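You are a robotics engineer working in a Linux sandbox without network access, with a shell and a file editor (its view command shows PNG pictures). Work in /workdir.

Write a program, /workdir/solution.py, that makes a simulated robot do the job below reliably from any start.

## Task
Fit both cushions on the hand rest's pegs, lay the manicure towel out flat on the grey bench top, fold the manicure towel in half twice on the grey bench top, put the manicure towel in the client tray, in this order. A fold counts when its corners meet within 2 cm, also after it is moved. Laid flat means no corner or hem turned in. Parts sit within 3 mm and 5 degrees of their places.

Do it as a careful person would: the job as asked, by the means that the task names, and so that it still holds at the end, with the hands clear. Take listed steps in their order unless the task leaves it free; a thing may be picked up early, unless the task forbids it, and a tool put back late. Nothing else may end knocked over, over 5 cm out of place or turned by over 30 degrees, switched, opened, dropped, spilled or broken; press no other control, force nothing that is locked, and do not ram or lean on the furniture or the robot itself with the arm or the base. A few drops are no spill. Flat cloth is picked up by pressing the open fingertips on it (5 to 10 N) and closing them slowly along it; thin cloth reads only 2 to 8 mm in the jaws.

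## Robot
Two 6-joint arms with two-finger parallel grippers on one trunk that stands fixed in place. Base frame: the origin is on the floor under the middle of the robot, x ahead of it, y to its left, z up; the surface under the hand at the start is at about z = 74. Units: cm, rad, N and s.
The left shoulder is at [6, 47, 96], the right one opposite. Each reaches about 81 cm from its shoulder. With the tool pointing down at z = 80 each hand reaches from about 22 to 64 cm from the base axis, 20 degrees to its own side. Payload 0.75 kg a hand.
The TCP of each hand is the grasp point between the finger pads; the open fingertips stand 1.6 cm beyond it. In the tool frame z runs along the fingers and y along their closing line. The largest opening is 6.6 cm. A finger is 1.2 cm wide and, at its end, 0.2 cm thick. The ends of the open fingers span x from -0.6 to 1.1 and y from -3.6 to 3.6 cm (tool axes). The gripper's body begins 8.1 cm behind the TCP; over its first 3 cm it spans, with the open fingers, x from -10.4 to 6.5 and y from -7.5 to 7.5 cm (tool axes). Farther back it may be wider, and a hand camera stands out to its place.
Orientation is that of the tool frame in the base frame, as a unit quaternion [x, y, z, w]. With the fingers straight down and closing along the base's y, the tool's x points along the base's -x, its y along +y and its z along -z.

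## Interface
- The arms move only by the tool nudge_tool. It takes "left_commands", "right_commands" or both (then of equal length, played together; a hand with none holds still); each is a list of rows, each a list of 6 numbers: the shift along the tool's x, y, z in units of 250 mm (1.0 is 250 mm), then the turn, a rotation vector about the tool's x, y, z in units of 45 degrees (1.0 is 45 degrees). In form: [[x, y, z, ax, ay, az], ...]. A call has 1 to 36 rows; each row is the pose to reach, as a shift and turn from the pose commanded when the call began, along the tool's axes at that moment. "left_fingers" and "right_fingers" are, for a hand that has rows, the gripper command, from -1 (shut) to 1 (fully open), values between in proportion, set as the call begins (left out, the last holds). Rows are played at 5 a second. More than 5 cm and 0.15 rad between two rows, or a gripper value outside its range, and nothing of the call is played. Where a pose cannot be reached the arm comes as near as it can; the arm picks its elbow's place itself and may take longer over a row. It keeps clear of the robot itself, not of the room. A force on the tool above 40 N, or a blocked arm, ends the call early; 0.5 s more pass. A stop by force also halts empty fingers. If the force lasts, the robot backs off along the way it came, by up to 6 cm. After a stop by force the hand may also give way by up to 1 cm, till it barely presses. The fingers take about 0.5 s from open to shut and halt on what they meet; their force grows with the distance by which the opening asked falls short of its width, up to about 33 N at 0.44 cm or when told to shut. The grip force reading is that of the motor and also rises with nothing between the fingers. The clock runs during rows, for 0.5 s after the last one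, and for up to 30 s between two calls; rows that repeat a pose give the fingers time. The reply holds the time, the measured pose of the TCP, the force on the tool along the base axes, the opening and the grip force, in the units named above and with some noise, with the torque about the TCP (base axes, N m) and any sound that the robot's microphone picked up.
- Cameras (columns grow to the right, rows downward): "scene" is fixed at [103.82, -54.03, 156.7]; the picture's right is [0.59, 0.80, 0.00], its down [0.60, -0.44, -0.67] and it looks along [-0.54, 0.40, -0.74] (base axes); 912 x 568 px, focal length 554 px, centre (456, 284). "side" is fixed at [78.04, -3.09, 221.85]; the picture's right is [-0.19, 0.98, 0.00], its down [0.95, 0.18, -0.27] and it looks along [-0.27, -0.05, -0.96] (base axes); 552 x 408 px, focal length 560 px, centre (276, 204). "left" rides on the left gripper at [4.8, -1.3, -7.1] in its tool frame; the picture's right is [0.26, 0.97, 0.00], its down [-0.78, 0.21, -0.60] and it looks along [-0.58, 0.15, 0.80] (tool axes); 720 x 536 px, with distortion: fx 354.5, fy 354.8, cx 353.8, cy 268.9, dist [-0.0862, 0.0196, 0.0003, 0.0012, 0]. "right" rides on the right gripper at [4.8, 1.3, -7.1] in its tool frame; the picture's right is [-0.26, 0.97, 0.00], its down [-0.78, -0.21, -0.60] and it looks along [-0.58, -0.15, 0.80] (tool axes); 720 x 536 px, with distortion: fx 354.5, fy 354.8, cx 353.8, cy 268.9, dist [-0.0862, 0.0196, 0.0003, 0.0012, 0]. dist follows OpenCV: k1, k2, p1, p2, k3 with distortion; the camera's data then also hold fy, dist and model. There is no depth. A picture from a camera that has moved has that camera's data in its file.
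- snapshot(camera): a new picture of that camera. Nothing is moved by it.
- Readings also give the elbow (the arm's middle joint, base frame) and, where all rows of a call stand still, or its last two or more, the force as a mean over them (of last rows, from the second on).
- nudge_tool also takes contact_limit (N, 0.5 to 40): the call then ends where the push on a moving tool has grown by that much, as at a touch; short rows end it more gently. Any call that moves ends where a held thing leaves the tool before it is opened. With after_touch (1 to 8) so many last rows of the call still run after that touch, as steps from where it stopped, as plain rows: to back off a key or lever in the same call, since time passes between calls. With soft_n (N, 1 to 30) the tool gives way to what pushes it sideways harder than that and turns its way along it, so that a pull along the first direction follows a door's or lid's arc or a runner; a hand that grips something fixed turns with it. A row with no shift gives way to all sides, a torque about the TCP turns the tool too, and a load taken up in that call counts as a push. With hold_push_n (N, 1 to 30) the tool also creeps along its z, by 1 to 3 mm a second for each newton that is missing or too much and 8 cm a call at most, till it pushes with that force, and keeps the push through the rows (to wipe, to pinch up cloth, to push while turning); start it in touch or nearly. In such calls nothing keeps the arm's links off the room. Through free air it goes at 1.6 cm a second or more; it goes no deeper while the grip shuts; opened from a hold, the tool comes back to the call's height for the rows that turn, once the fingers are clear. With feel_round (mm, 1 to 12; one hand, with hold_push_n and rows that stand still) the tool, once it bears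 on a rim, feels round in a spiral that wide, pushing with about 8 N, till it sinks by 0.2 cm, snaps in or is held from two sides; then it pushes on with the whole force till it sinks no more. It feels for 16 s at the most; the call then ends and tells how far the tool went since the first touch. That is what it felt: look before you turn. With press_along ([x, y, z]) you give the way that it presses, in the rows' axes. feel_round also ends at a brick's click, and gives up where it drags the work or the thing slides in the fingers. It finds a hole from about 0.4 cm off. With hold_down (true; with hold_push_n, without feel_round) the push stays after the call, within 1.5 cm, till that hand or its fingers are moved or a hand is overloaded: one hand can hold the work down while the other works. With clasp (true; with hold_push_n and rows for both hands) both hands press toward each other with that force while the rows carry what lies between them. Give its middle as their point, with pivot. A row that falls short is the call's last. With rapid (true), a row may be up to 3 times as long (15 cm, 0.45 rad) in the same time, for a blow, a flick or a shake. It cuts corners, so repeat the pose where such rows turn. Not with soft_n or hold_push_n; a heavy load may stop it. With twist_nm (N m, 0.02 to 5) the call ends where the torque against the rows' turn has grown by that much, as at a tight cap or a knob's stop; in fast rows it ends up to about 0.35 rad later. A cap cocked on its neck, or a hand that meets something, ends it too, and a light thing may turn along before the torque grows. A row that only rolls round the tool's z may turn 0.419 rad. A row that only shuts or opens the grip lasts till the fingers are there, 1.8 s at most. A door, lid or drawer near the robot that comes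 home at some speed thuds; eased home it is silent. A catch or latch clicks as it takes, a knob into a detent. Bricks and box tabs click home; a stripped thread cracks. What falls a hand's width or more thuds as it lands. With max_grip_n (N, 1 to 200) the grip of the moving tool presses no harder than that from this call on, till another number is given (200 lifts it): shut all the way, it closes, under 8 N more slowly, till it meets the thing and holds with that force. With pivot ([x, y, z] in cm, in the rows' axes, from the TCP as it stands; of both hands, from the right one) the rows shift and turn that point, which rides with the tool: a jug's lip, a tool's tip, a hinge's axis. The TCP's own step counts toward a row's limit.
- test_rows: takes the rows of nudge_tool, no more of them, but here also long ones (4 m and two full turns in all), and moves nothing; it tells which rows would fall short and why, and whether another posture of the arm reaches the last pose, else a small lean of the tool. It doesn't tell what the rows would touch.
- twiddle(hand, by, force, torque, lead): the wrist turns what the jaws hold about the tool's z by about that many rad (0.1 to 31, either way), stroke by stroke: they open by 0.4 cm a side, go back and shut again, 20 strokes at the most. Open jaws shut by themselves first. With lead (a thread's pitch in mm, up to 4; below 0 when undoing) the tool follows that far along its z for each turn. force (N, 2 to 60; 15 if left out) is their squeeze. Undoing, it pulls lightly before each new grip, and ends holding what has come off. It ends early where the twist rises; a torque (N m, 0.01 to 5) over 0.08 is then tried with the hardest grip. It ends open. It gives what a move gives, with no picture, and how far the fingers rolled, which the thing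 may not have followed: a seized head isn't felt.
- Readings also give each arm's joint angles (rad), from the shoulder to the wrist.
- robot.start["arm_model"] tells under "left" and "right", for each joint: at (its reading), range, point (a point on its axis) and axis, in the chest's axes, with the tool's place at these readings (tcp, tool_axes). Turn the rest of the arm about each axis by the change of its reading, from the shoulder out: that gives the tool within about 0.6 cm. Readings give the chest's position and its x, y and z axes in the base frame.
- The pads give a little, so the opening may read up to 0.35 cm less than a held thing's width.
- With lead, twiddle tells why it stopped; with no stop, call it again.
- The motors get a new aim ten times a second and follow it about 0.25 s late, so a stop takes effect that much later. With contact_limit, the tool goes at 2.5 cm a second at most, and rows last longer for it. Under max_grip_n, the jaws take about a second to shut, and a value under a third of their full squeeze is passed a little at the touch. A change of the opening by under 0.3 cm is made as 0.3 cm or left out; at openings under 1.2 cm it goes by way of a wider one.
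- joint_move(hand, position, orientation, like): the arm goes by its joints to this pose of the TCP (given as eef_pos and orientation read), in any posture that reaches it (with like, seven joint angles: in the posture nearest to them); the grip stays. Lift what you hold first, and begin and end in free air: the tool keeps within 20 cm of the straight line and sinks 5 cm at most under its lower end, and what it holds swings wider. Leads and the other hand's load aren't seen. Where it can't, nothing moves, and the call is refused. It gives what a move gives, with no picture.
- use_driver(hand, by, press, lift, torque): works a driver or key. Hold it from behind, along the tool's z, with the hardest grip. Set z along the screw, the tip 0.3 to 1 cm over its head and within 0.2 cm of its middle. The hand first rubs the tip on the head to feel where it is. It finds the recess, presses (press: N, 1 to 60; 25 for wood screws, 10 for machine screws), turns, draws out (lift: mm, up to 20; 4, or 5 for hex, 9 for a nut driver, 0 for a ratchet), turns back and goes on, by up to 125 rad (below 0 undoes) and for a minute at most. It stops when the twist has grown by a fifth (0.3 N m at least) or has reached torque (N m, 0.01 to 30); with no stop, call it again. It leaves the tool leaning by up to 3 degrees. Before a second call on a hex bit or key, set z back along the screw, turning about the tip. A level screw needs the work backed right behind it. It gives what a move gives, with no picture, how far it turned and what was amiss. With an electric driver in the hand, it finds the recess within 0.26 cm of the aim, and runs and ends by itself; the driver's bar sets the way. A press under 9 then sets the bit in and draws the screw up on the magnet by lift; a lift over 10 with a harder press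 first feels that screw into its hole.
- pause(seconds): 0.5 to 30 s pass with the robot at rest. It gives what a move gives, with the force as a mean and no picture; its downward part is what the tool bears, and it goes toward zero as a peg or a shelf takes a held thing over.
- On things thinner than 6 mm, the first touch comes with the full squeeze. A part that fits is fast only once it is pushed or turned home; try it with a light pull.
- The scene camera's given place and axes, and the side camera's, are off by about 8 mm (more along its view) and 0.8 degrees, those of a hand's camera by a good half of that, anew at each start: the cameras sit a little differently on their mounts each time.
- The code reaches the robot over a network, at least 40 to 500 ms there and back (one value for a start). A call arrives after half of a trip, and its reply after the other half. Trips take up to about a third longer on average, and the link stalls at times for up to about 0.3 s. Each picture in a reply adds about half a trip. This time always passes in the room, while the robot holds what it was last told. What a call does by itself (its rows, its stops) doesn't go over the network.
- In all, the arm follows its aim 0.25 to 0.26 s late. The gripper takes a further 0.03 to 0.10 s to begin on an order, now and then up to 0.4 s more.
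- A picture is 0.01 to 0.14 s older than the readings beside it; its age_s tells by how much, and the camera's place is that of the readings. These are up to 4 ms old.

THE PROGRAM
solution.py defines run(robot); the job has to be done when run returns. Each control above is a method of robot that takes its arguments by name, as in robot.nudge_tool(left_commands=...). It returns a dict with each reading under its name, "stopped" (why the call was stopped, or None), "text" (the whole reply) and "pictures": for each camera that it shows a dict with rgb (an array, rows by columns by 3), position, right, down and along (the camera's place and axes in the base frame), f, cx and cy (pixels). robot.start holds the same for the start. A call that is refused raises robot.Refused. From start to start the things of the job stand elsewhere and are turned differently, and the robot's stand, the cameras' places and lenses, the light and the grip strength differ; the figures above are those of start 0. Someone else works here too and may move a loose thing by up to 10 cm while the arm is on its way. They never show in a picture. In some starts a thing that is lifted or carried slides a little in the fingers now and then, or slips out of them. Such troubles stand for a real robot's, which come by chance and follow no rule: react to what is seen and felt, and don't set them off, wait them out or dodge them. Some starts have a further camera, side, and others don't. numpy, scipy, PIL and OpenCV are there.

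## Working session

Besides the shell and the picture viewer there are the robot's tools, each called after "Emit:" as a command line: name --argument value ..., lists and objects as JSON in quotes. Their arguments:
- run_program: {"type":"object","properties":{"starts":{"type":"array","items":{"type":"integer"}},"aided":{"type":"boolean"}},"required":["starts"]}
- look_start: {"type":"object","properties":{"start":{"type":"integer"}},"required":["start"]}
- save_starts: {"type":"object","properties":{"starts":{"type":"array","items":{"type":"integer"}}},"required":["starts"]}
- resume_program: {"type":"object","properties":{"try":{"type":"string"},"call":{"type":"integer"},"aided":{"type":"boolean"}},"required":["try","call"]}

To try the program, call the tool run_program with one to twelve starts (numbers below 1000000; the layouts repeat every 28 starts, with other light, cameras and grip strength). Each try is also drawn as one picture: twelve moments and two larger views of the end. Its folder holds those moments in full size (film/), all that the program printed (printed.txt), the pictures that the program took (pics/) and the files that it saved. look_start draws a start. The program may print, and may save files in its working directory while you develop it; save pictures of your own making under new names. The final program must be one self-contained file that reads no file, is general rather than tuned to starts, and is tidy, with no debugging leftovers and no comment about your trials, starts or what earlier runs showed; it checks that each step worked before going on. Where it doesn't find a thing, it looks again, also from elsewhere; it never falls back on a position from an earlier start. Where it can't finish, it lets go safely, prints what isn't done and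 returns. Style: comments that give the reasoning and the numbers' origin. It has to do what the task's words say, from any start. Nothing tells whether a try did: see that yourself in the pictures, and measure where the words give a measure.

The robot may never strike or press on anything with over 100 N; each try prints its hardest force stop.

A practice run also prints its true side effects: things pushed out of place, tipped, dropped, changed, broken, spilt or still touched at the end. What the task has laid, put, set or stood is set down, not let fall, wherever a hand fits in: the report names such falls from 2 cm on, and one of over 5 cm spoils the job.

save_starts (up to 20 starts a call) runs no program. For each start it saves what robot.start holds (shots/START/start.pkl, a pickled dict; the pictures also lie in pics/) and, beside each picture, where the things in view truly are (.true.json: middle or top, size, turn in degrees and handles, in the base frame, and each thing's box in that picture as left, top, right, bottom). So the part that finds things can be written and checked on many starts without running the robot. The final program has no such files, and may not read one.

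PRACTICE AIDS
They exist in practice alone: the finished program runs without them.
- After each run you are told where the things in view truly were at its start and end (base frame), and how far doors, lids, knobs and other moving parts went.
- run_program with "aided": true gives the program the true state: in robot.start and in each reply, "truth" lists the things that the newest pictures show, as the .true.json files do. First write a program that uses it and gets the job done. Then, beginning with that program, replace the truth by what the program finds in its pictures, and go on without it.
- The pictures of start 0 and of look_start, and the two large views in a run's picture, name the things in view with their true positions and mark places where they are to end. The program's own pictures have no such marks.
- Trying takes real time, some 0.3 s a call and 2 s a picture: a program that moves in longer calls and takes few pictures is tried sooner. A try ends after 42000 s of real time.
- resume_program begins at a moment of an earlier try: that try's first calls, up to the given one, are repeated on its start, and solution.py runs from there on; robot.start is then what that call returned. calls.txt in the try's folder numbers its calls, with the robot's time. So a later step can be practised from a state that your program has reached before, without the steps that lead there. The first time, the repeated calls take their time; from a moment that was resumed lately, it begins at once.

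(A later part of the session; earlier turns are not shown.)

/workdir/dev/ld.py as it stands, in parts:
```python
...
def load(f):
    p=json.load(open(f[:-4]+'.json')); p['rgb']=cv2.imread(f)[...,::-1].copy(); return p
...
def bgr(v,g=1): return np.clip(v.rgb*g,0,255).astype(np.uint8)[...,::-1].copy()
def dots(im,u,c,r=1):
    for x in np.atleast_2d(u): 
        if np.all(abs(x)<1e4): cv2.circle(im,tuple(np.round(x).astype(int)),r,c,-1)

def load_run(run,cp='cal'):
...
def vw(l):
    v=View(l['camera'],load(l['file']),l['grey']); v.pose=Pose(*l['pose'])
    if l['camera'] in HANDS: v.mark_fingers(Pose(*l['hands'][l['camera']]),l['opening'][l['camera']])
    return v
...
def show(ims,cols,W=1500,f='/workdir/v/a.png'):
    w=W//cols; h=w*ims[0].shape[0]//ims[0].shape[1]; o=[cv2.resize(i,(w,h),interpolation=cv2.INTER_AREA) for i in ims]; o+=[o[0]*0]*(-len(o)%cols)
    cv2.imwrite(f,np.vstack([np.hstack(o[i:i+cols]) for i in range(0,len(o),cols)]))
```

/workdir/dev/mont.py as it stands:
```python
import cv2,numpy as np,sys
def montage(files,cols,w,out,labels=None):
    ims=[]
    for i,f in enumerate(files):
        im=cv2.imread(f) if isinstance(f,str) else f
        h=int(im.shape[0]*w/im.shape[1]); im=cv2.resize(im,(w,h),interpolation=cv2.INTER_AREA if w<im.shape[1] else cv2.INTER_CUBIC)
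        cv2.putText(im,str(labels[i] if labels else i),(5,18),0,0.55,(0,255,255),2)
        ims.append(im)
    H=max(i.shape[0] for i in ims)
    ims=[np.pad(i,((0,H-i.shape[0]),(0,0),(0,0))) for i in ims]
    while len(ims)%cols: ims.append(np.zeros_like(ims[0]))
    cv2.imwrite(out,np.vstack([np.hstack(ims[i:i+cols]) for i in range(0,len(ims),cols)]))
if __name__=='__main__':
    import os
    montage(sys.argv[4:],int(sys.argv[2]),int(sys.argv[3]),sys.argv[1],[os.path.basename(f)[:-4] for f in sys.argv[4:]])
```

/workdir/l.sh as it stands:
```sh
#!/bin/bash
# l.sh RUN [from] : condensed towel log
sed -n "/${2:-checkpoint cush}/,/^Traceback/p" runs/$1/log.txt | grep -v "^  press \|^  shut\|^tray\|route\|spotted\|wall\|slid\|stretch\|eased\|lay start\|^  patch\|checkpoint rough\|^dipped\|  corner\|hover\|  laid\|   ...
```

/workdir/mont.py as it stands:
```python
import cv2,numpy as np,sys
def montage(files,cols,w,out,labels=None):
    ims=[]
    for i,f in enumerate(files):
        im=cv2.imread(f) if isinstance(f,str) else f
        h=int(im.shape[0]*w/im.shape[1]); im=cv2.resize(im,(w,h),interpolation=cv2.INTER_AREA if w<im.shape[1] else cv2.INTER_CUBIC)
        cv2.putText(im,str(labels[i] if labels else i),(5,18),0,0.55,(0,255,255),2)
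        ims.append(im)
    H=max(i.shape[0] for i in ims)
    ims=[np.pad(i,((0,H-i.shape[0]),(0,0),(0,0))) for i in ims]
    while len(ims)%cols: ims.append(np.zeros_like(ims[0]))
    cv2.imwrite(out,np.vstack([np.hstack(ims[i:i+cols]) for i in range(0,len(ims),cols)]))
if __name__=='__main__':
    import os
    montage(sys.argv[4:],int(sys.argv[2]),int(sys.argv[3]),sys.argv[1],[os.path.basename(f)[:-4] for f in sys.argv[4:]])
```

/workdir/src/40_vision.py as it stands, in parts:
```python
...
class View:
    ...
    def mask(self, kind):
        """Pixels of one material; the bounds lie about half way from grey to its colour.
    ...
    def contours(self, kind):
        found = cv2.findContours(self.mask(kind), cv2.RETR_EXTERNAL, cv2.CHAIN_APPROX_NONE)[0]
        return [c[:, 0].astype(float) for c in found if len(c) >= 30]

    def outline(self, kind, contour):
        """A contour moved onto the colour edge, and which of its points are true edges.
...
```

```bash
cd /workdir; for s in 57 58; do echo == $s; cut -c1-200 runs/086_start$s/log.txt | head -40; ls runs/086_start$s/pics | grep png | tr '\n' ' ' | cut -c1-1200; echo; done
```

```text
== 57
track [ 0.01 -0.    0.  ] [np.float64(0.015492805082801552), np.float64(0.011352873212015538)]
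seat 1 [-0.22 -0.2  -0.49] [ 0.12 -1.46  0.35] 255.5554130974129
seat -1 [-0.13 -0.39 -0.91] [ 0.33 -1.77  0.65] 187.78887071807344
rest offsets [0, np.float64(1.1294268057553127)]
track [ 0.01  0.01 -0.  ] [np.float64(0.027894106991153533), np.float64(0.014946059086250034)]
seat 1 [-0.22 -0.2  -0.5 ] [ 0.12 -1.5   0.37] 256.59373478735114
seat -1 [-0.13 -0.39 -0.92] [ 0.33 -1.79  0.65] 188.28995384934842
rest offsets [np.float64(0.04530727399323343), np.float64(1.0232312231583678)]
track [ 0.    0.02 -0.  ] [np.float64(0.023606484807049705), np.float64(0.013548652227558678)]
seat 1 [-0.22 -0.18 -0.44] [ 0.12 -1.27  0.27] 270.39215422170145
seat -1 [-0.14 -0.37 -0.83] [ 0.3  -1.87  0.68] 197.0504413660401
rest offsets [np.float64(0.0613601459717655), np.float64(0.9241294546451025)]
track [-0.01 -0.01  0.  ] [np.float64(0.02913254633852074), np.float64(0.014407693828625305)]
seat 1 [-0.22 -0.19 -0.47] [ 0.12 -1.4   0.33] 262.7905375048798
seat -1 [-0.14 -0.38 -0.88] [ 0.32 -1.82  0.66] 190.34697849723364
rest offsets [np.float64(0.012996550661317401), np.float64(0.9501924643532387)]
track [ 0.   -0.02 -0.  ] [np.float64(0.01969250128021802), np.float64(0.011679269501504441)]
seat 1 [-0.22 -0.18 -0.45] [ 0.11 -1.35  0.32] 264.8835566623387
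seat -1 [-0.15 -0.39 -0.86] [ 0.3  -1.78  0.67] 191.14547909887276
rest offsets [np.float64(0.05830760356832879), np.float64(0.9724460418171014)]
track [-0.    0.05 -0.  ] [np.float64(0.022469301856816903), np.float64(0.021272819471866013)]
seat 1 [-0.22 -0.19 -0.47] [ 0.13 -1.36  0.3 ] 266.25023464790695
seat -1 [-0.13 -0.38 -0.88] [ 0.34 -1.93  0.67] 195.75417475004758
rest offsets [0, np.float64(0.9710883091421139)]
track [-0.   -0.02  0.  ] [np.float64(0.021183649851752424), np.float64(0.007020212654848564)]
seat 1 [-0.22 -0.2  -0.49] [ 0.13 -1.45  0.33] 258.0329583466008
seat -1 [-0.13 -0.39 -0.92] [ 0.34 -1.84  0.66] 189.06047307271194
end n211 t287 w570 jaws 6.55 6.59 | (39.1 -11.8 0.1) (30.5 -22.7 1.0) (48.6 -20.8 0.1) (40.2 -11.8 1.8) open 0.25 top 7.7 D 2.02 18.22 13.91 12.43 13.09 14.61 tray {'centre': [53.2, -54.3, 75.1], 'yaw
000_left.png 000_right.png 000_scene.png 000_side.png 003_left.png 006_left.png 008_left.png 011_left.png 013_left.png 016_left.png 018_left.png 020_left.png 023_left.png 028_right.png 031_right.png 033_right.png 035_right.png 038_right.png 040_scene.png 041_side.png 042_scene.png 044_left.png 047_left.png 049_left.png 053_left.png 055_left.png 056_scene.png 058_left.png 061_left.png 063_left.png 070_left.png 075_left.png 076_scene.png 085_left.png 087_left.png 088_scene.png 090_left.png 092_left.png 095_left.png 100_left.png 105_left.png 106_scene.png 115_left.png 118_left.png 119_scene.png 121_left.png 123_left.png 125_left.png 131_left.png 135_left.png 136_scene.png 144_left.png 146_left.png 147_scene.png 149_left.png 151_left.png 153_left.png 160_left.png 164_left.png 165_scene.png 174_left.png 176_left.png 177_scene.png 179_left.png 181_left.png 183_left.png 191_left.png 195_left.png 196_scene.png 204_left.png 206_left.png 207_scene.png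 209_left.png 211_left.png 213_left.png 219_left.png 224_left.png 225_scene.png 232_left.png 235_left.png 237_scene.png 

== 58
track [0.01 0.01 0.  ] [np.float64(0.02411662358624818), np.float64(0.008952293795570986)]
seat 1 [ 0.03 -0.32 -1.02] [ 0.4   2.14 -0.63] 200.7781867878862
seat -1 [-0.03 -0.28 -0.84] [ 0.33 -1.78  0.56] 236.9772617405145
track [-0.01 -0.03 -0.  ] [np.float64(0.027147708148792346), np.float64(0.020318235276513653)]
seat 1 [ 0.03 -0.32 -1.01] [ 0.4   2.18 -0.64] 202.0736720237739
seat -1 [-0.03 -0.28 -0.85] [ 0.33 -1.75  0.54] 237.6455102096985
track [0. 0. 0.] [np.float64(0.01893976033227271), np.float64(0.011360077374689694)]
seat 1 [ 0.03 -0.32 -1.01] [ 0.4   2.17 -0.64] 201.56468866535764
seat -1 [-0.03 -0.28 -0.85] [ 0.33 -1.75  0.55] 236.50140872461208
track [ 0.01  0.01 -0.  ] [np.float64(0.016969478943407265), np.float64(0.02283388406908484)]
seat 1 [ 0.03 -0.33 -1.02] [ 0.4   2.11 -0.63] 201.7914507054188
seat -1 [-0.03 -0.28 -0.85] [ 0.33 -1.74  0.54] 236.421423396237
track [-0.  0. -0.] [np.float64(0.017922871868704705), np.float64(0.019512175590740366)]
seat 1 [ 0.03 -0.32 -1.02] [ 0.4   2.12 -0.63] 201.07153907428943
seat -1 [-0.03 -0.28 -0.84] [ 0.33 -1.73  0.54] 237.0166705750436
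track [ 0.01  0.01 -0.  ] [np.float64(0.03187376988446552), np.float64(0.019180775919302305)]
seat 1 [ 0.03 -0.32 -1.01] [ 0.4   2.17 -0.64] 201.51324546632193
seat -1 [-0.03 -0.28 -0.84] [ 0.33 -1.75  0.55] 238.5030276287522
track [-0.01 -0.01  0.  ] [np.float64(0.023161172476562093), np.float64(0.014255735814966945)]
seat 1 [ 0.03 -0.33 -1.02] [ 0.41  2.09 -0.62] 201.16356390009923
seat -1 [-0.03 -0.28 -0.85] [ 0.33 -1.77  0.56] 236.79635016367894
end n120 t220 w384 jaws 6.60 6.60 | (38.0 -5.8 0.1) (32.5 -16.1 1.2) (48.1 -14.2 0.1) (38.7 -5.1 1.8) open 0.26 top 7.7 D 1.97 15.75 11.73 13.19 13.14 12.64 tray {'centre': [59.0, -42.1, 75.1], 'yaw':
000_left.png 000_right.png 000_scene.png 000_side.png 004_left.png 006_left.png 009_left.png 011_left.png 014_left.png 016_left.png 018_left.png 021_left.png 023_left.png 028_right.png 031_right.png 033_right.png 035_right.png 038_right.png 040_scene.png 041_side.png 042_scene.png 044_left.png 047_left.png 049_left.png 053_left.png 055_left.png 056_scene.png 058_left.png 061_left.png 063_left.png 067_left.png 069_left.png 070_scene.png 072_left.png 075_left.png 077_left.png 081_left.png 083_left.png 084_scene.png 086_left.png 089_left.png 091_left.png 095_left.png 097_left.png 098_scene.png 100_left.png 103_left.png 105_left.png 109_left.png 111_left.png 112_scene.png 114_left.png 116_left.png 119_left.png 122_left.png 125_left.png 126_scene.png 128_left.png 130_left.png 132_left.png 136_left.png 139_left.png 141_scene.png 
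```

```bash
cd /workdir; sed -n '/checkpoint cush/,$p' runs/086_start63/log.txt | sed 's/np.float64//g; s/array//g' | cut -c1-170 | head -70; cat dev/cr.py dev/ld.py
```

```text
== checkpoint cush call 94
heap left [ 37. -12.]
  press left [-0.03  0.03  0.9 ] level -0.8 roll -1.1 head -72 lean 40
  shut ['left'] [0.53]
hang 28.6 n112 t166 w460 jaws 0.50 6.60 | (31.8 -3.1 32.5) (28.4 -5.1 16.1) (30.7 -11.9 4.7) (39.2 -2.9 24.5) open 0.11 top 37.0
dipped n115 t170 w495 jaws 0.50 6.60 | (32.0 22.1 20.7) (29.4 25.2 4.2) (30.2 4.2 0.1) (37.2 19.5 8.1) open 0.15 top 24.2
dip 0 [30.71  2.51] 28.6
tray [ 48.92 -47.79   3.09] 96 [0.   0.01]
  route 1.9031097689621272 (([-11.2,  11. ]), (9.135845194005968)) [ 0.08 -2.17 -1.09]
  spotted [ 49.   -46.     3.04]
  wall 0.25
  slid [-0.14  0.47 -0.07] [0.06 0.21 1.56] 0.6
tray [ 45.05 -48.29   2.29] 80 [0. 0.]
  route 2.426311685968762 (([ -5.6, -11. ]), (1.8730954351601763)) [ 3.95 -1.66 -0.28]
  spotted [ 37.   -44.     3.04]
tray [ 44.87 -48.03   2.29] 84 [0.01 0.02]
  route 2.3776839952083573 (([ -5.6, -11. ]), (2.452133719037562)) [ 4.13 -1.92 -0.28]
  spotted [ 38.   -40.     2.51]
tray [ 44.88 -47.99   2.29] 84 [0. 0.]
  route 2.368800120983282 (([ -5.6, -11. ]), (2.555811631316069)) [ 4.12 -1.96 -0.28]
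  spotted [ 48.   -46.     0.21]
tray [ 45.12 -48.23   2.29] 83 [0.02 0.03]
  route 2.4177890911364432 (([ -5.6, -11. ]), (1.9638251434695182)) [ 3.88 -1.73 -0.28]
  spotted [ 38.   -41.     2.51]
tray [ 44.88 -48.02   2.29] 84 [0. 0.]
  route 2.3740696225084053 (([ -5.6, -11. ]), (2.4950910752804307)) [ 4.12 -1.93 -0.28]
  spotted [ 38.   -40.     2.51]
tray [ 44.88 -48.03   2.29] 84 [0. 0.]
OVER the tray does not slide to where it should
over n166 t260 w1152 jaws 0.50 6.60 | (30.8 39.0 1.4) (25.2 26.6 0.1) (29.6 5.9 0.1) (37.1 22.4 0.1) open 0.27 top 5.1
heap left [31. 30.]
  press left [ 0.01 -0.08  0.59] level 0.7 roll 0.0 head -33 lean 0
  shut ['left'] [0.35]
hang 20.7 n188 t302 w1404 jaws 0.35 6.60 | (33.3 -7.9 23.3) (31.7 -9.0 24.3) (29.9 -9.1 11.8) (34.2 -11.9 26.7) open 0.13 top 36.1 D 5.33 12.63 2.18 15.76 12.05 4.52
dipped n191 t306 w1444 jaws 0.35 6.60 | (32.4 19.3 2.3) (32.0 13.9 3.2) (27.5 2.8 0.2) (33.0 12.1 3.9) open 0.18 top 15.6 D 7.40 12.35 5.49 11.42 17.34 2.17
dip 0 [28.17  1.42] 20.7
tray [ 44.99 -48.27   2.29] 91 [0.01 0.02]
  route 2.4222328548059733 (([ -5.6, -11. ]), (1.9234028099690723)) [ 4.01 -1.69 -0.28]
  spotted [ 38.   -41.     2.51]
tray [ 44.86 -48.03   2.29] 84 [0.   0.01]
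  route 2.3746976434614253 (([ -5.6, -11. ]), (2.4889484551095835)) [ 4.14 -1.93 -0.28]
  spotted [ 38.   -40.     2.51]
tray [ 44.89 -47.99   2.29] 84 [0.   0.01]
  route 2.369776232544974 (([ -5.6, -11. ]), (2.5432407278926745)) [ 4.11 -1.96 -0.28]
  spotted [ 38.   -46.     0.42]
tray [ 44.85 -48.05   2.29] 89 [0.04 0.06]
  route 2.3796236793196948 (([ -5.6, -11. ]), (2.43183063338184)) [ 4.15 -1.9  -0.28]
  spotted [ 38.   -40.     2.51]
tray [ 44.9  -48.01   2.29] 84 [0. 0.]
  route 2.3728305484516503 (([ -5.6, -11. ]), (2.5083485296718906)) [ 4.1  -1.94 -0.28]
  spotted [ 38.   -40.     2.51]
tray [ 44.88 -48.     2.29] 84 [0.01 0.03]
  route 2.371536635927005 (([ -5.6, -11. ]), (2.5223702422570144)) [ 4.12 -1.96 -0.28]
  spotted [ 38.   -40.     2.51]
tray [ 44.9  -48.02   2.29] 84 [0.01 0.01]
OVER the tray does not slide to where it should
over n237 t388 w2314 jaws 0.35 6.60 | (36.4 25.4 0.1) (34.4 19.6 0.1) (27.8 6.2 0.1) (33.1 17.2 0.4) open 0.28 top 4.9 D 8.84 14.94 6.14 12.21 21.04 2.75
heap left [32. 30.]
  press left [-0.05 -0.01  0.5 ] level -0.3 roll -0.7 head -48 lean 0
  shut ['left'] [1.07]
hang 25.1 n259 t434 w2530 jaws 0.38 6.60 | (36.5 -8.8 27.6) (33.7 -12.0 22.8) (32.2 -10.5 8.2) (28.0 -13.8 21.4) open 0.11 top 35.7
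dipped n262 t439 w2558 jaws 0.38 6.60 | (36.6 16.1 9.9) (33.4 13.4 5.1) (28.3 10.0 0.1) (28.6 10.9 4.0) open 0.14 top 19.0 D 11.22 7.91 6.37 4.01 14.22 5.52
dip 0 [29.05  8.11] 25.1
tray [ 45.02 -48.28   2.29] 90 [0.02 0.03]
  route 2.4258793724244017 (([ -5.6, -11. ]), (1.8777950247984532)) [ 3.98 -1.67 -0.28]
  spotted [ 37.   -44.     3.04]
tray [ 44.68 -47.98   2.29] 84 [0.07 0.1 ]
  route 2.367167544094949 (([ -5.6, -11. ]), (2.589109512919126)) [ 4.32 -1.97 -0.28]
  spotted [ 38.   -40.     2.51]
tray [ 44.88 -47.92   2.29] 84 [0.01 0.01]
# crops round the towel: RUN:call:camera ...
exec(open('/workdir/dev/ld.py').read())
ims=[]; C={}
for a in sys.argv[2:]:
    run,n,cam=a.split(':')[:3]
    if run not in C: C[run]=load_run('/workdir/runs/'+run,'cush' if os.path.exists('/workdir/runs/'+run+'/cp_cush.pkl') else None)[1]
    l=[l for l in C[run] if l['camera']==cam and l['n']<=int(n)][-1]
    v=vw(l); im=cv2.imread(l['file'])
    n_,lab,st,_=cv2.connectedComponentsWithStats(v.mask('towel')); big=st[1:][st[1:,4]>0.15*st[1:,4].max()]
    x,y=big[:,0].min(),big[:,1].min(); w=(big[:,0]+big[:,2]).max()-x; h=(big[:,1]+big[:,3]).max()-y; w2=int(max(w,h*4/3)*1.08+10)
    im=cv2.getRectSubPix(im,(w2,w2*3//4),(float(x+w/2),float(y+h/2)))
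    im=cv2.resize(np.clip(im*1.25,0,255).astype(np.uint8),(840,630),interpolation=cv2.INTER_CUBIC); cv2.putText(im,a,(4,26),0,.9,(0,255,255),2); ims.append(im)
show(ims,int(sys.argv[1]),1800)
import sys,pickle,glob,json,os,time
for _f in sorted(glob.glob('/workdir/src/[1-9]*.py')): exec(compile(open(_f).read(),_f,'exec'))
np.set_printoptions(precision=2,suppress=True,linewidth=200)
from mont import montage
def load(f):
    p=json.load(open(f[:-4]+'.json')); p['rgb']=cv2.imread(f)[...,::-1].copy(); return p
def start(s): return pickle.load(open(f'/workdir/shots/{s}/start.pkl','rb'))
def truth(s):
    T=[]
    for f in glob.glob(f'/workdir/shots/{s}/pics/*.true.json'):
        for t in json.load(open(f))['things']:
            t.pop('box',None)
            if t not in T: T.append(t)
    return T
def bgr(v,g=1): return np.clip(v.rgb*g,0,255).astype(np.uint8)[...,::-1].copy()
def dots(im,u,c,r=1):
    for x in np.atleast_2d(u): 
        if np.all(abs(x)<1e4): cv2.circle(im,tuple(np.round(x).astype(int)),r,c,-1)

def load_run(run,cp='cal'):
    st=pickle.load(open(f'{run}/cp_{cp}.pkl' if cp else (glob.glob(f'{run}/cp_*.pkl')+[f for f in glob.glob('/workdir/runs/*_'+run.split('_')[-1]+'/cp_cush.pkl')][-1:])[0],'rb')); rig=Rig.__new__(Rig)
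    rig.values=st['values']; rig.greys=st['greys']; rig.fixed_cameras=st['fixed']; rig.priors={}; rig.sightings=[]; rig.arms={}
    rig.__dict__.update(st['more'])
    for h,d in st['arms'].items():
        a=Arm.__new__(Arm); a.__dict__.update({k:(Pose(*v[1:]) if isinstance(v,tuple) and len(v) and isinstance(v[0],str) else v) for k,v in d.items()}); rig.arms[h]=a
    for h,a in rig.arms.items(): a.errors=rig.values[h+' joints']
    L=pickle.load(open(f'{run}/looks.pkl','rb'))
    fs=sorted((f for f in glob.glob(f'{run}/pics/*.png') if '/000_' not in f),key=lambda f:int(os.path.basename(f).split('_')[0]))
    for l,f in zip(L,fs[-len(L):]): l['file']=f
    return rig,L
def log(*a): pass
def draw(im,view,shape,pose,c):
    for part in shape:
        h=cv2.convexHull((lambda l:(l[:,:2]/np.maximum(l[:,2:],.5)))((view.pose.inverse()@pose).apply(part)).astype(np.float32))[:,0]
        h=np.concatenate([np.linspace(a,b,12) for a,b in zip(h,np.roll(h,-1,0))])
        u=view.distort(h)*view.focal+view.centre
        cv2.polylines(im,[np.round(u*8).astype(np.int32)],True,c,1,cv2.LINE_AA,3)

def vw(l):
    v=View(l['camera'],load(l['file']),l['grey']); v.pose=Pose(*l['pose'])
    if l['camera'] in HANDS: v.mark_fingers(Pose(*l['hands'][l['camera']]),l['opening'][l['camera']])
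    return v
def lift(p,h): return np.c_[p,np.full(len(p),74+h)]
def show(ims,cols,W=1500,f='/workdir/v/a.png'):
    w=W//cols; h=w*ims[0].shape[0]//ims[0].shape[1]; o=[cv2.resize(i,(w,h),interpolation=cv2.INTER_AREA) for i in ims]; o+=[o[0]*0]*(-len(o)%cols)
    cv2.imwrite(f,np.vstack([np.hstack(o[i:i+cols]) for i in range(0,len(o),cols)]))
```

```bash
cd /workdir; cat > /tmp/a.py <<'E'
exec(open('/workdir/dev/ld.py').read())
P=lambda r,n:cv2.imread(f'/workdir/runs/086_start{r}/pics/{n}.png')
def fit(im): 
    return cv2.resize(im,(900,600))
show([fit(P(57,'040_scene')),fit(P(57,'076_scene')),fit(P(58,'044_left')),fit(P(58,'047_left')),fit(P(58,'058_left')),fit(P(58,'061_left'))],2,1800)
E
python3 /tmp/a.py
```

```text
(no output)
```

View /workdir/v/a.png

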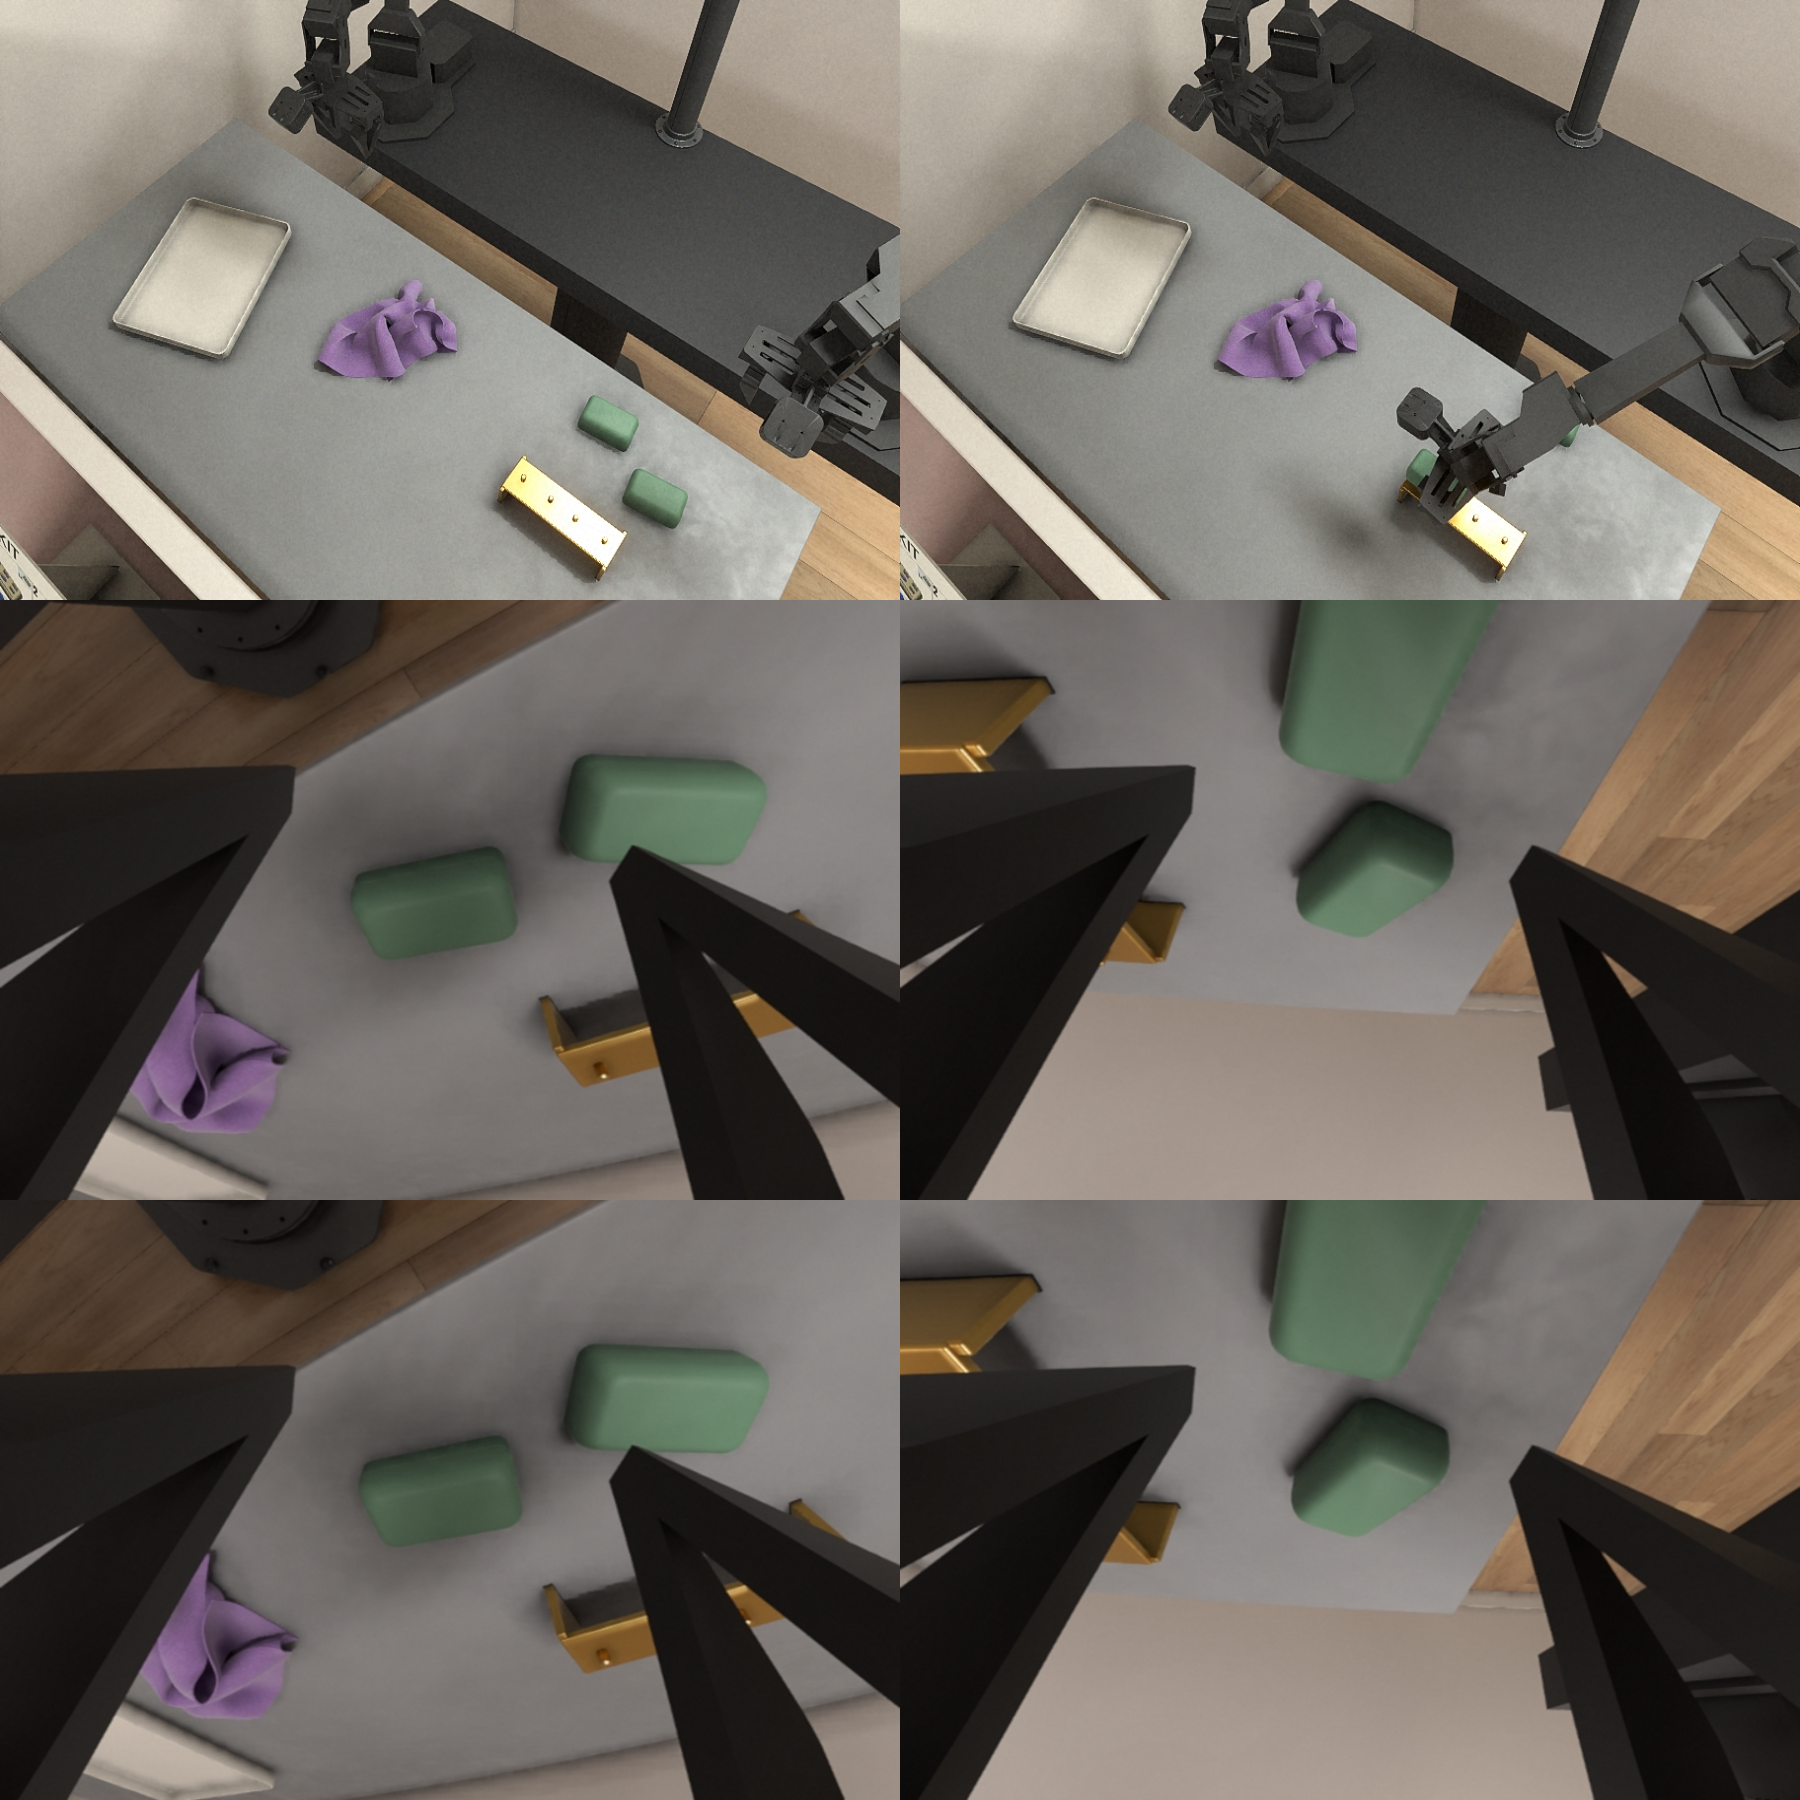

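```bash
cd /workdir; cat > /tmp/a.py <<'E'
exec(open('/workdir/dev/ld.py').read())
P=lambda r,n:cv2.imread(f'/workdir/runs/086_start{r}/pics/{n}.png')
def fit(im): 
    return cv2.resize(im,(900,600))
rig,L=load_run('/workdir/runs/086_start63','cush')
sc=[l for l in L if l['camera']=='scene' and 125<l['n']<165]
print([l['n'] for l in sc])
L7=pickle.load(open('/workdir/runs/086_start57/looks.pkl','rb'))
l=[l for l in L7 if l['camera']=='scene'][3]; l['file']='/workdir/runs/086_start57/pics/076_scene.png'; v=vw(l); m=v.mask('brass'); im=bgr(v); 
for c in v.contours('brass'):
    p,t=v.outline('brass',c); dots(im,p[t],(0,0,255),0)
im=cv2.resize(im[400:568,450:702],(900,600),interpolation=cv2.INTER_NEAREST)
show([fit(P(58,'049_left')),im,fit(cv2.imread(sc[1]['file'])),fit(P(57,'075_left'))],2,1800)
E
python3 /tmp/a.py
```

```text
[135, 142, 148, 155, 162]
```

View /workdir/v/a.png

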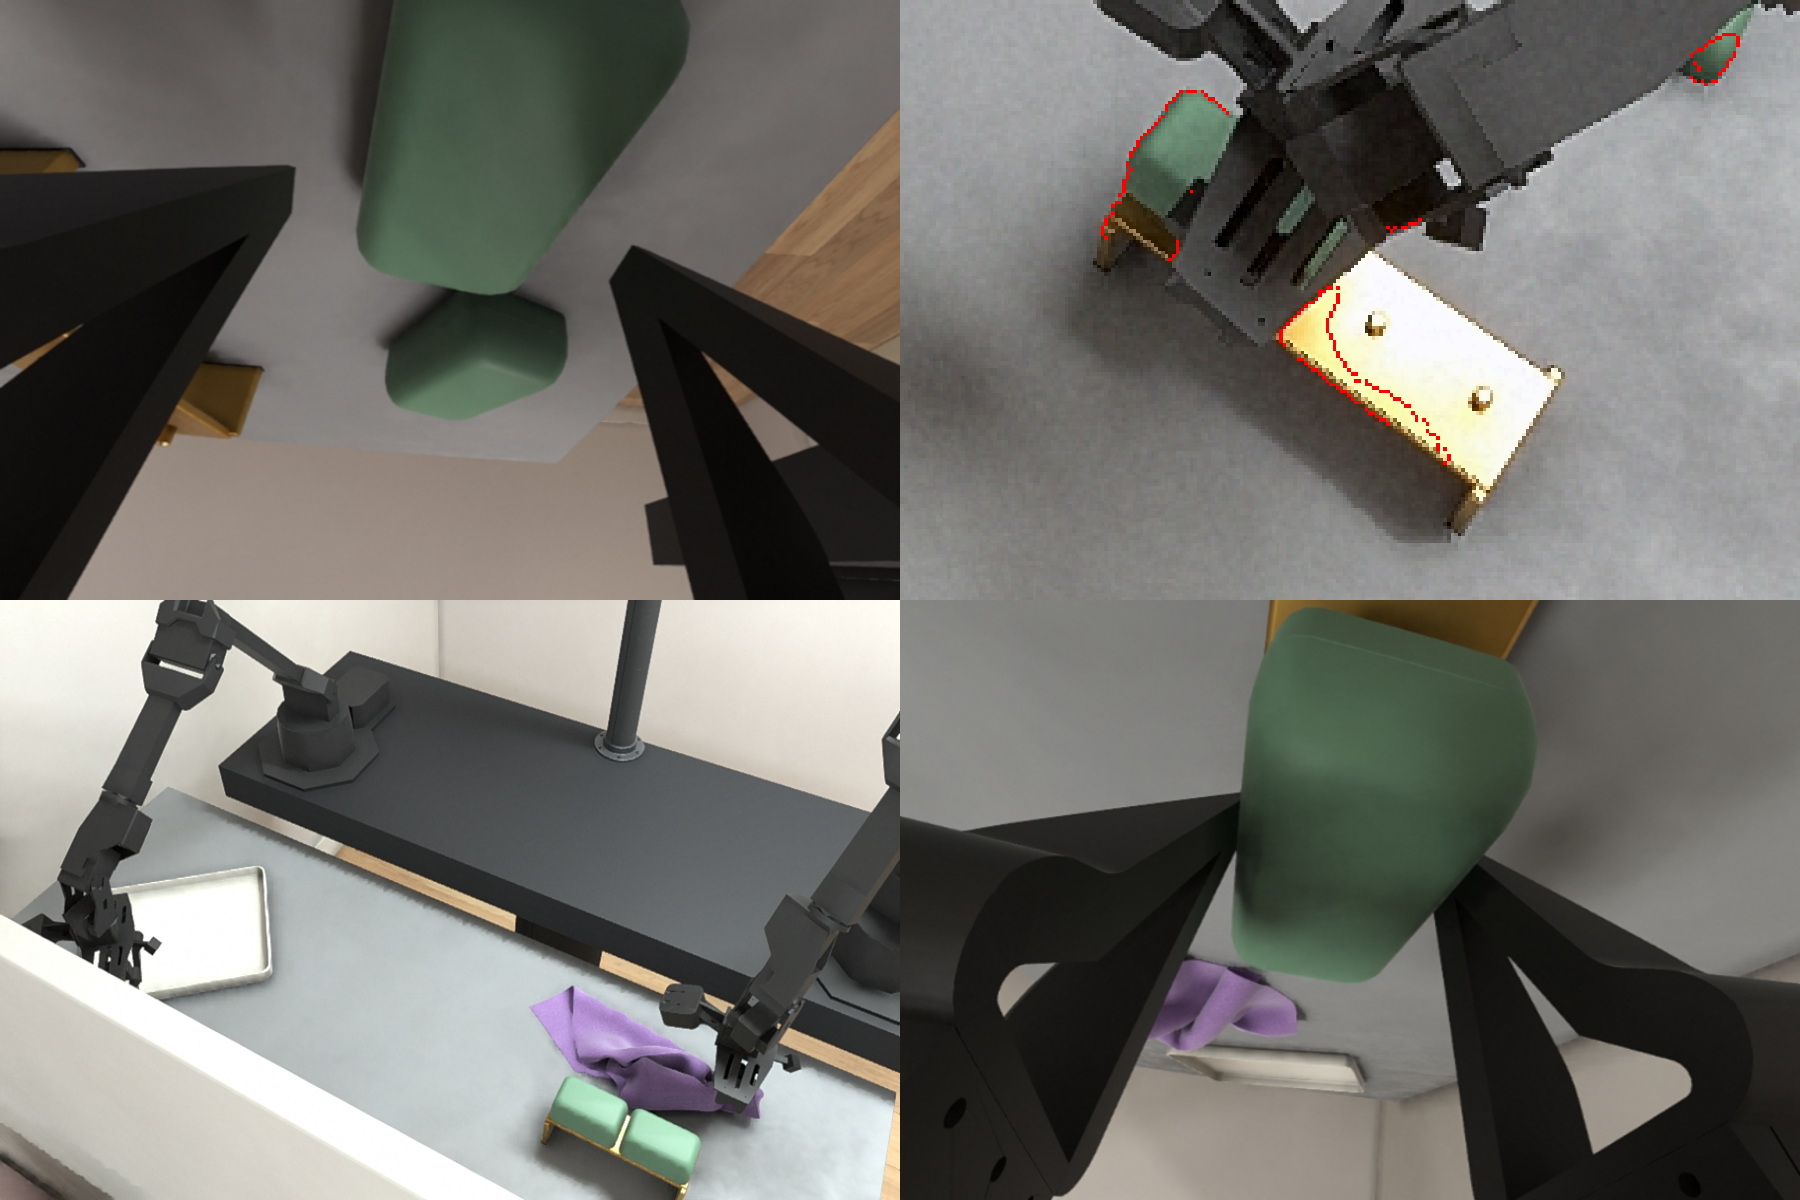

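```bash
cd /workdir; for s in 56 60 64; do echo == $s; ./l.sh 086_start$s "checkpoint cush" 200 | grep -v "^ tip\|^heap\|^dip \|^hang\|  flaps\|  hem\|^upper\|^adjacent\|  up\|checkpoint\|  pressed"; done
```

```text
== 56
  rocked -2.1 -1.4
  rocked 1.8 1.2
sheet None n235 t352 j 6.59 6.59 | (63.4 -26.6 0.2) (59.1 4.7 0.1) (40.7 10.2 0.1) (35.9 -27.3 0.1) open 0.82 top 3.2
  pinched n257 t383 j 0.80 0.22 | (61.3 -29.0 0.1) (59.0 5.5 0.1) (42.4 9.5 0.1) (38.2 -26.7 0.1) open 0.77 top 2.7
sheet None n282 t419 j 6.59 6.59 | (62.3 -27.1 0.3) (60.7 11.0 1.3) (38.1 12.2 0.1) (34.8 -26.3 0.1) open 0.94 top 1.7
  pinched n302 t448 j 0.26 0.29 | (59.6 -28.0 0.1) (58.8 10.8 1.3) (39.2 11.8 0.1) (36.0 -24.8 0.2) open 0.81 top 3.1
sheet None n327 t484 j 6.59 6.56 | (60.5 -27.5 0.1) (58.6 10.9 1.3) (35.5 11.1 0.1) (33.5 -25.7 0.1) open 0.88 top 1.8
  pinched n348 t514 j 0.35 0.22 | (57.8 -28.1 0.1) (56.2 10.7 1.3) (36.8 10.7 0.0) (36.3 -25.6 0.2) open 0.78 top 2.1
sheet None n369 t542 j 6.53 6.59 | (40.1 -29.0 1.1) (44.7 8.1 0.1) (55.5 8.5 0.3) (54.5 -28.8 0.3) open 0.68 top 3.1
  pinched n387 t570 j 0.26 0.26 | (41.8 -28.1 0.1) (46.7 7.7 0.0) (54.5 8.5 0.3) (52.4 -28.7 0.3) open 0.59 top 3.0
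sheet [] n412 t607 j 6.56 6.59 | (34.9 -27.8 0.8) (35.3 11.7 0.1) (62.6 11.3 1.0) (62.2 -27.9 0.1) open 1.0 top 1.1
  strip at [34.3  -3.58] ease 0.20 lean 20
  pinched n434 t637 j 0.22 0.26 | (36.7 -27.9 0.6) (37.6 11.8 0.1) (60.8 11.4 1.0) (60.2 -27.8 0.1) open 0.86 top 2.8
  hanging n438 t644 j 0.22 0.26 | (47.6 -27.9 6.1) (49.6 11.5 5.9) (51.0 11.6 6.4) (48.4 -27.4 6.2) open 0.08 top 19.9 D 0.95 1.49 39.45 39.09 39.65 38.92
strip n453 t662 j 6.59 6.59 | (46.8 -24.0 0.1) (47.1 15.6 0.6) (47.2 15.5 1.2) (47.0 -23.4 0.2) open 0.52 top 1.3 D 0.64 0.62 39.60 38.91 39.52 39.00
  ease 0.22 [(0.4954732458950109), (0.5789645161158881)]
  pinched n480 t699 j 0.32 0.48 | (48.2 -22.0 0.1) (46.3 14.0 0.7) (46.3 13.9 1.3) (48.3 -21.5 0.2) open 0.47 top 2.5 D 0.52 0.61 36.06 35.47 35.97 35.56
  hanging n484 t707 j 0.32 0.48 | (46.6 -4.0 5.4) (45.9 -1.2 5.8) (46.2 0.0 6.3) (46.2 -4.4 6.4) open 0.07 top 25.5 D 1.15 1.33 2.91 4.40 4.12 3.27
packet before grip n499 t735 j 6.59 6.59 | (44.6 4.0 0.4) (43.3 5.0 0.8) (45.3 4.2 1.2) (44.9 2.6 0.1) open 0.26 top 2.9 D 1.46 2.19 1.69 1.98 1.08 2.97
  gripped [-0.    0.15 -0.04] 0.42
packet est 2.54 n511 t754 j 6.59 6.53 | (44.4 0.0 0.4) (43.1 0.5 1.1) (45.1 -0.3 1.3) (44.8 -1.4 0.1) open 0.26 top 2.0 D 1.49 2.16 1.56 1.66 1.18 2.74
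IGNORED the folded towel's corners do not meet
packet before grip n516 t762 j 6.59 6.53 | (44.4 0.0 0.4) (43.1 0.5 1.1) (45.1 -0.3 1.3) (44.8 -1.4 0.1) open 0.26 top 2.0 D 1.49 2.16 1.56 1.66 1.18 2.74
  gripped [0.25 0.22 0.05] 0.38
  draw [ 54.06 -56.75] yaw -9.138009082994826 0.3162501127005475
drawn n524 t778 j 6.59 2.46 | (52.8 -36.6 1.1) (51.7 -36.7 1.4) (53.9 -37.1 1.7) (52.5 -36.8 0.6) open 0.27 top 2.5 D 0.62 2.26 1.14 1.81 1.35 1.14
packet est 2.49 n528 t782 j 6.59 6.56 | (52.8 -36.6 1.1) (51.7 -36.7 1.4) (53.9 -37.1 1.7) (52.5 -36.8 0.6) open 0.27 top 2.5 D 0.62 2.26 1.14 1.81 1.35 1.14
IGNORED the folded towel's corners do not meet
  inside [-2.57 -2.47 -3.71 -2.66]
end n554 t821 j 6.59 6.56 | (42.1 -34.0 1.1) (41.5 -34.9 1.3) (43.2 -33.4 1.7) (42.1 -34.3 0.6) open 0.27 top 2.5 D 0.58 2.30 1.10 1.80 1.39 1.10 tray {'centre': [50.5, -43.2, 75.1], 'yaw': -99.0}
== 60
fetched n121 t173 j 6.59 6.53 | (39.5 12.6 0.1) (32.2 2.7 0.7) (48.7 -5.4 0.1) (41.3 12.2 2.5) open 0.23 top 6.8 D 3.03 18.39 12.32 19.24 20.21 13.28
  rocked -1.2 -1.0
  rocked -1.2 -1.2
sheet None n256 t403 j 6.59 6.59 | (33.8 -40.4 0.2) (33.4 -5.2 0.1) (56.8 -0.9 1.3) (57.1 -39.2 0.1) open 0.84 top 3.1
  rocked 1.2 1.4
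  pinched n277 t434 j 0.92 0.24 | (36.6 -40.2 0.1) (33.7 -4.1 0.1) (56.0 -0.3 0.7) (57.3 -39.2 0.1) open 0.85 top 2.7
sheet None n300 t465 j 6.56 6.53 | (50.0 -39.4 0.4) (52.8 -1.0 0.3) (33.0 0.2 0.5) (31.4 -38.6 0.2) open 0.82 top 2.7
  pinched n322 t496 j 0.22 0.24 | (48.0 -39.7 0.4) (51.4 -1.1 0.3) (35.2 0.3 0.4) (32.7 -38.9 0.3) open 0.72 top 2.7
sheet None n346 t530 j 6.59 6.59 | (55.5 -39.0 0.1) (57.3 -0.5 1.3) (30.2 1.7 0.5) (30.4 -35.6 0.1) open 0.94 top 1.7
  pinched n366 t559 j 0.24 0.24 | (55.0 -38.8 0.1) (55.5 0.3 1.2) (32.3 1.2 0.1) (32.8 -35.8 0.1) open 0.87 top 2.5
sheet None n391 t595 j 6.59 6.59 | (56.1 -40.0 0.1) (57.3 -1.1 1.2) (30.3 0.6 0.5) (30.7 -36.7 0.1) open 0.95 top 1.7
  pinched n411 t624 j 0.24 0.24 | (54.4 -40.0 0.1) (55.5 -1.0 1.2) (32.8 0.3 0.1) (33.1 -36.6 0.1) open 0.85 top 2.6
sheet None n432 t652 j 6.53 6.53 | (34.4 -41.1 0.3) (33.5 -2.1 0.1) (52.1 -1.3 0.8) (51.1 -39.4 1.6) open 0.81 top 1.7
  pinched n452 t681 j 0.24 0.27 | (36.5 -41.2 0.1) (35.8 -2.3 0.1) (51.0 -1.3 0.8) (49.5 -39.4 1.6) open 0.71 top 1.8
sheet [('right', (0.79))] n476 t716 j 6.59 6.56 | (30.2 -38.1 0.2) (30.0 1.6 0.1) (57.7 1.8 0.1) (57.3 -37.1 0.1) open 1.0 top 1.1
sheet [] n497 t744 j 6.59 6.59 | (30.3 -38.2 0.2) (30.0 1.5 0.1) (57.7 1.8 0.1) (57.4 -37.1 0.1) open 1.0 top 0.7
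  strip at [33.4  -4.03] ease 0.25 lean 15
  pinched n515 t773 j 0.27 0.24 | (32.2 -37.7 0.4) (32.7 1.9 0.1) (55.5 2.0 0.1) (55.6 -37.4 0.1) open 0.86 top 1.7
  hanging n519 t780 j 0.24 0.24 | (43.4 -38.0 6.0) (43.6 1.5 5.5) (44.3 1.5 5.6) (44.9 -37.5 5.9) open 0.09 top 19.4 D 1.58 0.71 39.50 39.01 39.51 39.02
strip n534 t801 j 6.56 6.59 | (47.4 -24.1 0.1) (46.5 15.3 0.1) (46.3 15.4 0.2) (47.7 -23.6 0.2) open 0.51 top 1.3 D 0.59 0.24 39.41 39.03 39.52 38.92
  ease 0.16 [(0.29505289045441985), (0.3400856228522404)]
  pinched n562 t842 j 0.30 0.35 | (47.6 -22.5 0.1) (46.6 13.3 0.1) (46.5 13.3 0.3) (47.8 -21.8 0.2) open 0.46 top 2.6 D 0.73 0.22 35.81 35.12 35.82 35.12
  hanging n566 t850 j 0.30 0.30 | (46.3 -4.2 5.2) (46.6 -2.3 5.4) (47.0 -1.1 6.1) (46.5 -5.7 6.2) open 0.06 top 25.3 D 1.81 1.45 1.93 4.63 3.30 3.49
packet before grip n581 t878 j 6.56 6.56 | (44.7 3.3 0.3) (44.7 4.0 0.5) (45.9 3.3 0.2) (44.9 2.3 0.1) open 0.27 top 2.3 D 1.04 1.42 0.73 1.42 1.20 1.76
  gripped [-0.05  0.07  0.06] 0.35
packet est 1.77 n592 t897 j 6.56 6.59 | (45.2 -0.5 0.4) (45.3 -0.2 0.6) (46.4 -1.2 0.3) (45.3 -1.6 0.1) open 0.28 top 2.1 D 1.14 1.52 0.37 1.19 1.39 1.49
packet before grip n597 t906 j 6.56 6.59 | (45.2 -0.5 0.4) (45.3 -0.2 0.6) (46.4 -1.2 0.3) (45.3 -1.6 0.1) open 0.28 top 2.1 D 1.14 1.52 0.37 1.19 1.39 1.49
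  gripped [ 0.   -0.01  0.01] 0.38
  draw [ 51.09 -68.3 ] yaw -13.303735606925706 -0.10812421946816128
drawn n605 t923 j 6.56 2.48 | (51.4 -47.4 1.1) (51.5 -47.4 1.2) (52.9 -47.8 0.9) (51.1 -47.6 0.8) open 0.27 top 2.5 D 0.47 1.49 0.14 1.81 1.57 0.60
packet est 1.63 n609 t927 j 6.56 6.59 | (51.4 -47.4 1.1) (51.5 -47.4 1.2) (52.9 -47.8 0.9) (51.1 -47.6 0.8) open 0.27 top 2.5 D 0.47 1.49 0.14 1.81 1.57 0.60
  inside [-2.19 -1.89 -3.96 -2.07]
end n636 t971 j 6.56 6.56 | (37.1 -55.5 1.1) (37.1 -55.4 1.2) (37.9 -54.2 0.8) (37.1 -55.8 0.8) open 0.27 top 2.5 D 0.42 1.50 0.14 1.79 1.56 0.57 tray {'centre': [48.7, -60.6, 75.1], 'yaw': -76.0}
== 64
sheet None n235 t364 j 6.52 6.58 | (53.1 -23.1 0.1) (52.7 13.5 0.1) (27.5 15.3 0.1) (33.6 -20.7 0.1) open 0.84 top 2.8
  pinched n256 t395 j 0.36 0.31 | (52.7 -23.7 1.2) (52.5 14.3 0.1) (28.9 15.2 0.1) (34.3 -20.6 0.1) open 0.77 top 3.0
sheet None n280 t429 j 6.61 6.55 | (51.7 -24.3 0.8) (51.3 15.2 0.1) (27.6 15.1 0.1) (30.3 -20.8 0.1) open 0.93 top 1.6
  pinched n303 t461 j 0.22 0.76 | (49.8 -24.8 0.7) (50.0 14.8 0.1) (29.6 14.8 0.0) (30.9 -19.9 0.1) open 0.81 top 1.8
sheet None n327 t496 j 6.61 6.61 | (49.9 -24.7 1.0) (51.6 14.6 0.1) (27.7 15.6 0.1) (29.6 -19.5 0.1) open 0.89 top 1.6
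  pinched n346 t524 j 0.25 0.22 | (48.9 -24.7 1.1) (50.0 14.5 0.1) (30.1 15.1 0.0) (31.8 -20.1 0.1) open 0.79 top 2.1
sheet None n367 t553 j 6.52 6.61 | (34.8 -26.4 0.2) (30.4 12.5 0.2) (47.9 14.9 0.2) (47.2 -23.7 0.9) open 0.72 top 1.9
  pinched n388 t584 j 0.25 0.25 | (37.1 -26.6 0.1) (32.4 12.7 0.1) (45.8 14.9 0.2) (46.9 -24.1 0.9) open 0.66 top 2.0
sheet [] n412 t618 j 6.55 6.61 | (27.0 -24.2 0.1) (25.5 15.4 0.1) (52.7 16.6 0.7) (54.0 -22.2 1.1) open 1.0 top 1.4
  strip at [33.4  -3.87] ease 0.26 lean 15
  pinched n432 t647 j 0.25 0.22 | (29.3 -24.2 0.1) (27.5 15.5 0.1) (50.8 16.7 0.7) (52.2 -22.4 1.1) open 0.88 top 1.8
  hanging n436 t654 j 0.22 0.22 | (41.1 -23.7 5.7) (38.8 16.0 5.9) (40.9 16.0 6.3) (42.9 -22.6 6.5) open 0.09 top 19.7 D 2.26 2.14 39.77 38.65 39.71 38.82
strip n451 t672 j 6.52 6.61 | (46.6 -22.7 0.5) (44.8 16.7 0.1) (45.0 16.7 0.8) (46.4 -21.9 1.3) open 0.51 top 1.6 D 1.15 0.73 39.44 38.63 39.43 38.65
  ease 0.25 [(0.45516332231668244), (0.5152129558851943)]
  pinched n487 t715 j 0.00 0.31 | (49.2 -20.1 0.6) (46.8 14.5 0.1) (46.8 14.6 0.8) (48.5 -19.2 1.4) open 0.48 top 2.9 D 1.39 0.71 34.69 33.85 34.78 33.77
OVER the fingers do not get hold of the once folded towel
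over n488 t715 j 0.00 0.31 | (49.2 -20.1 0.6) (46.8 14.5 0.1) (46.8 14.6 0.8) (48.5 -19.2 1.4) open 0.48 top 2.9 D 1.39 0.71 34.69 33.85 34.78 33.77
Traceback (most recent call last):
```

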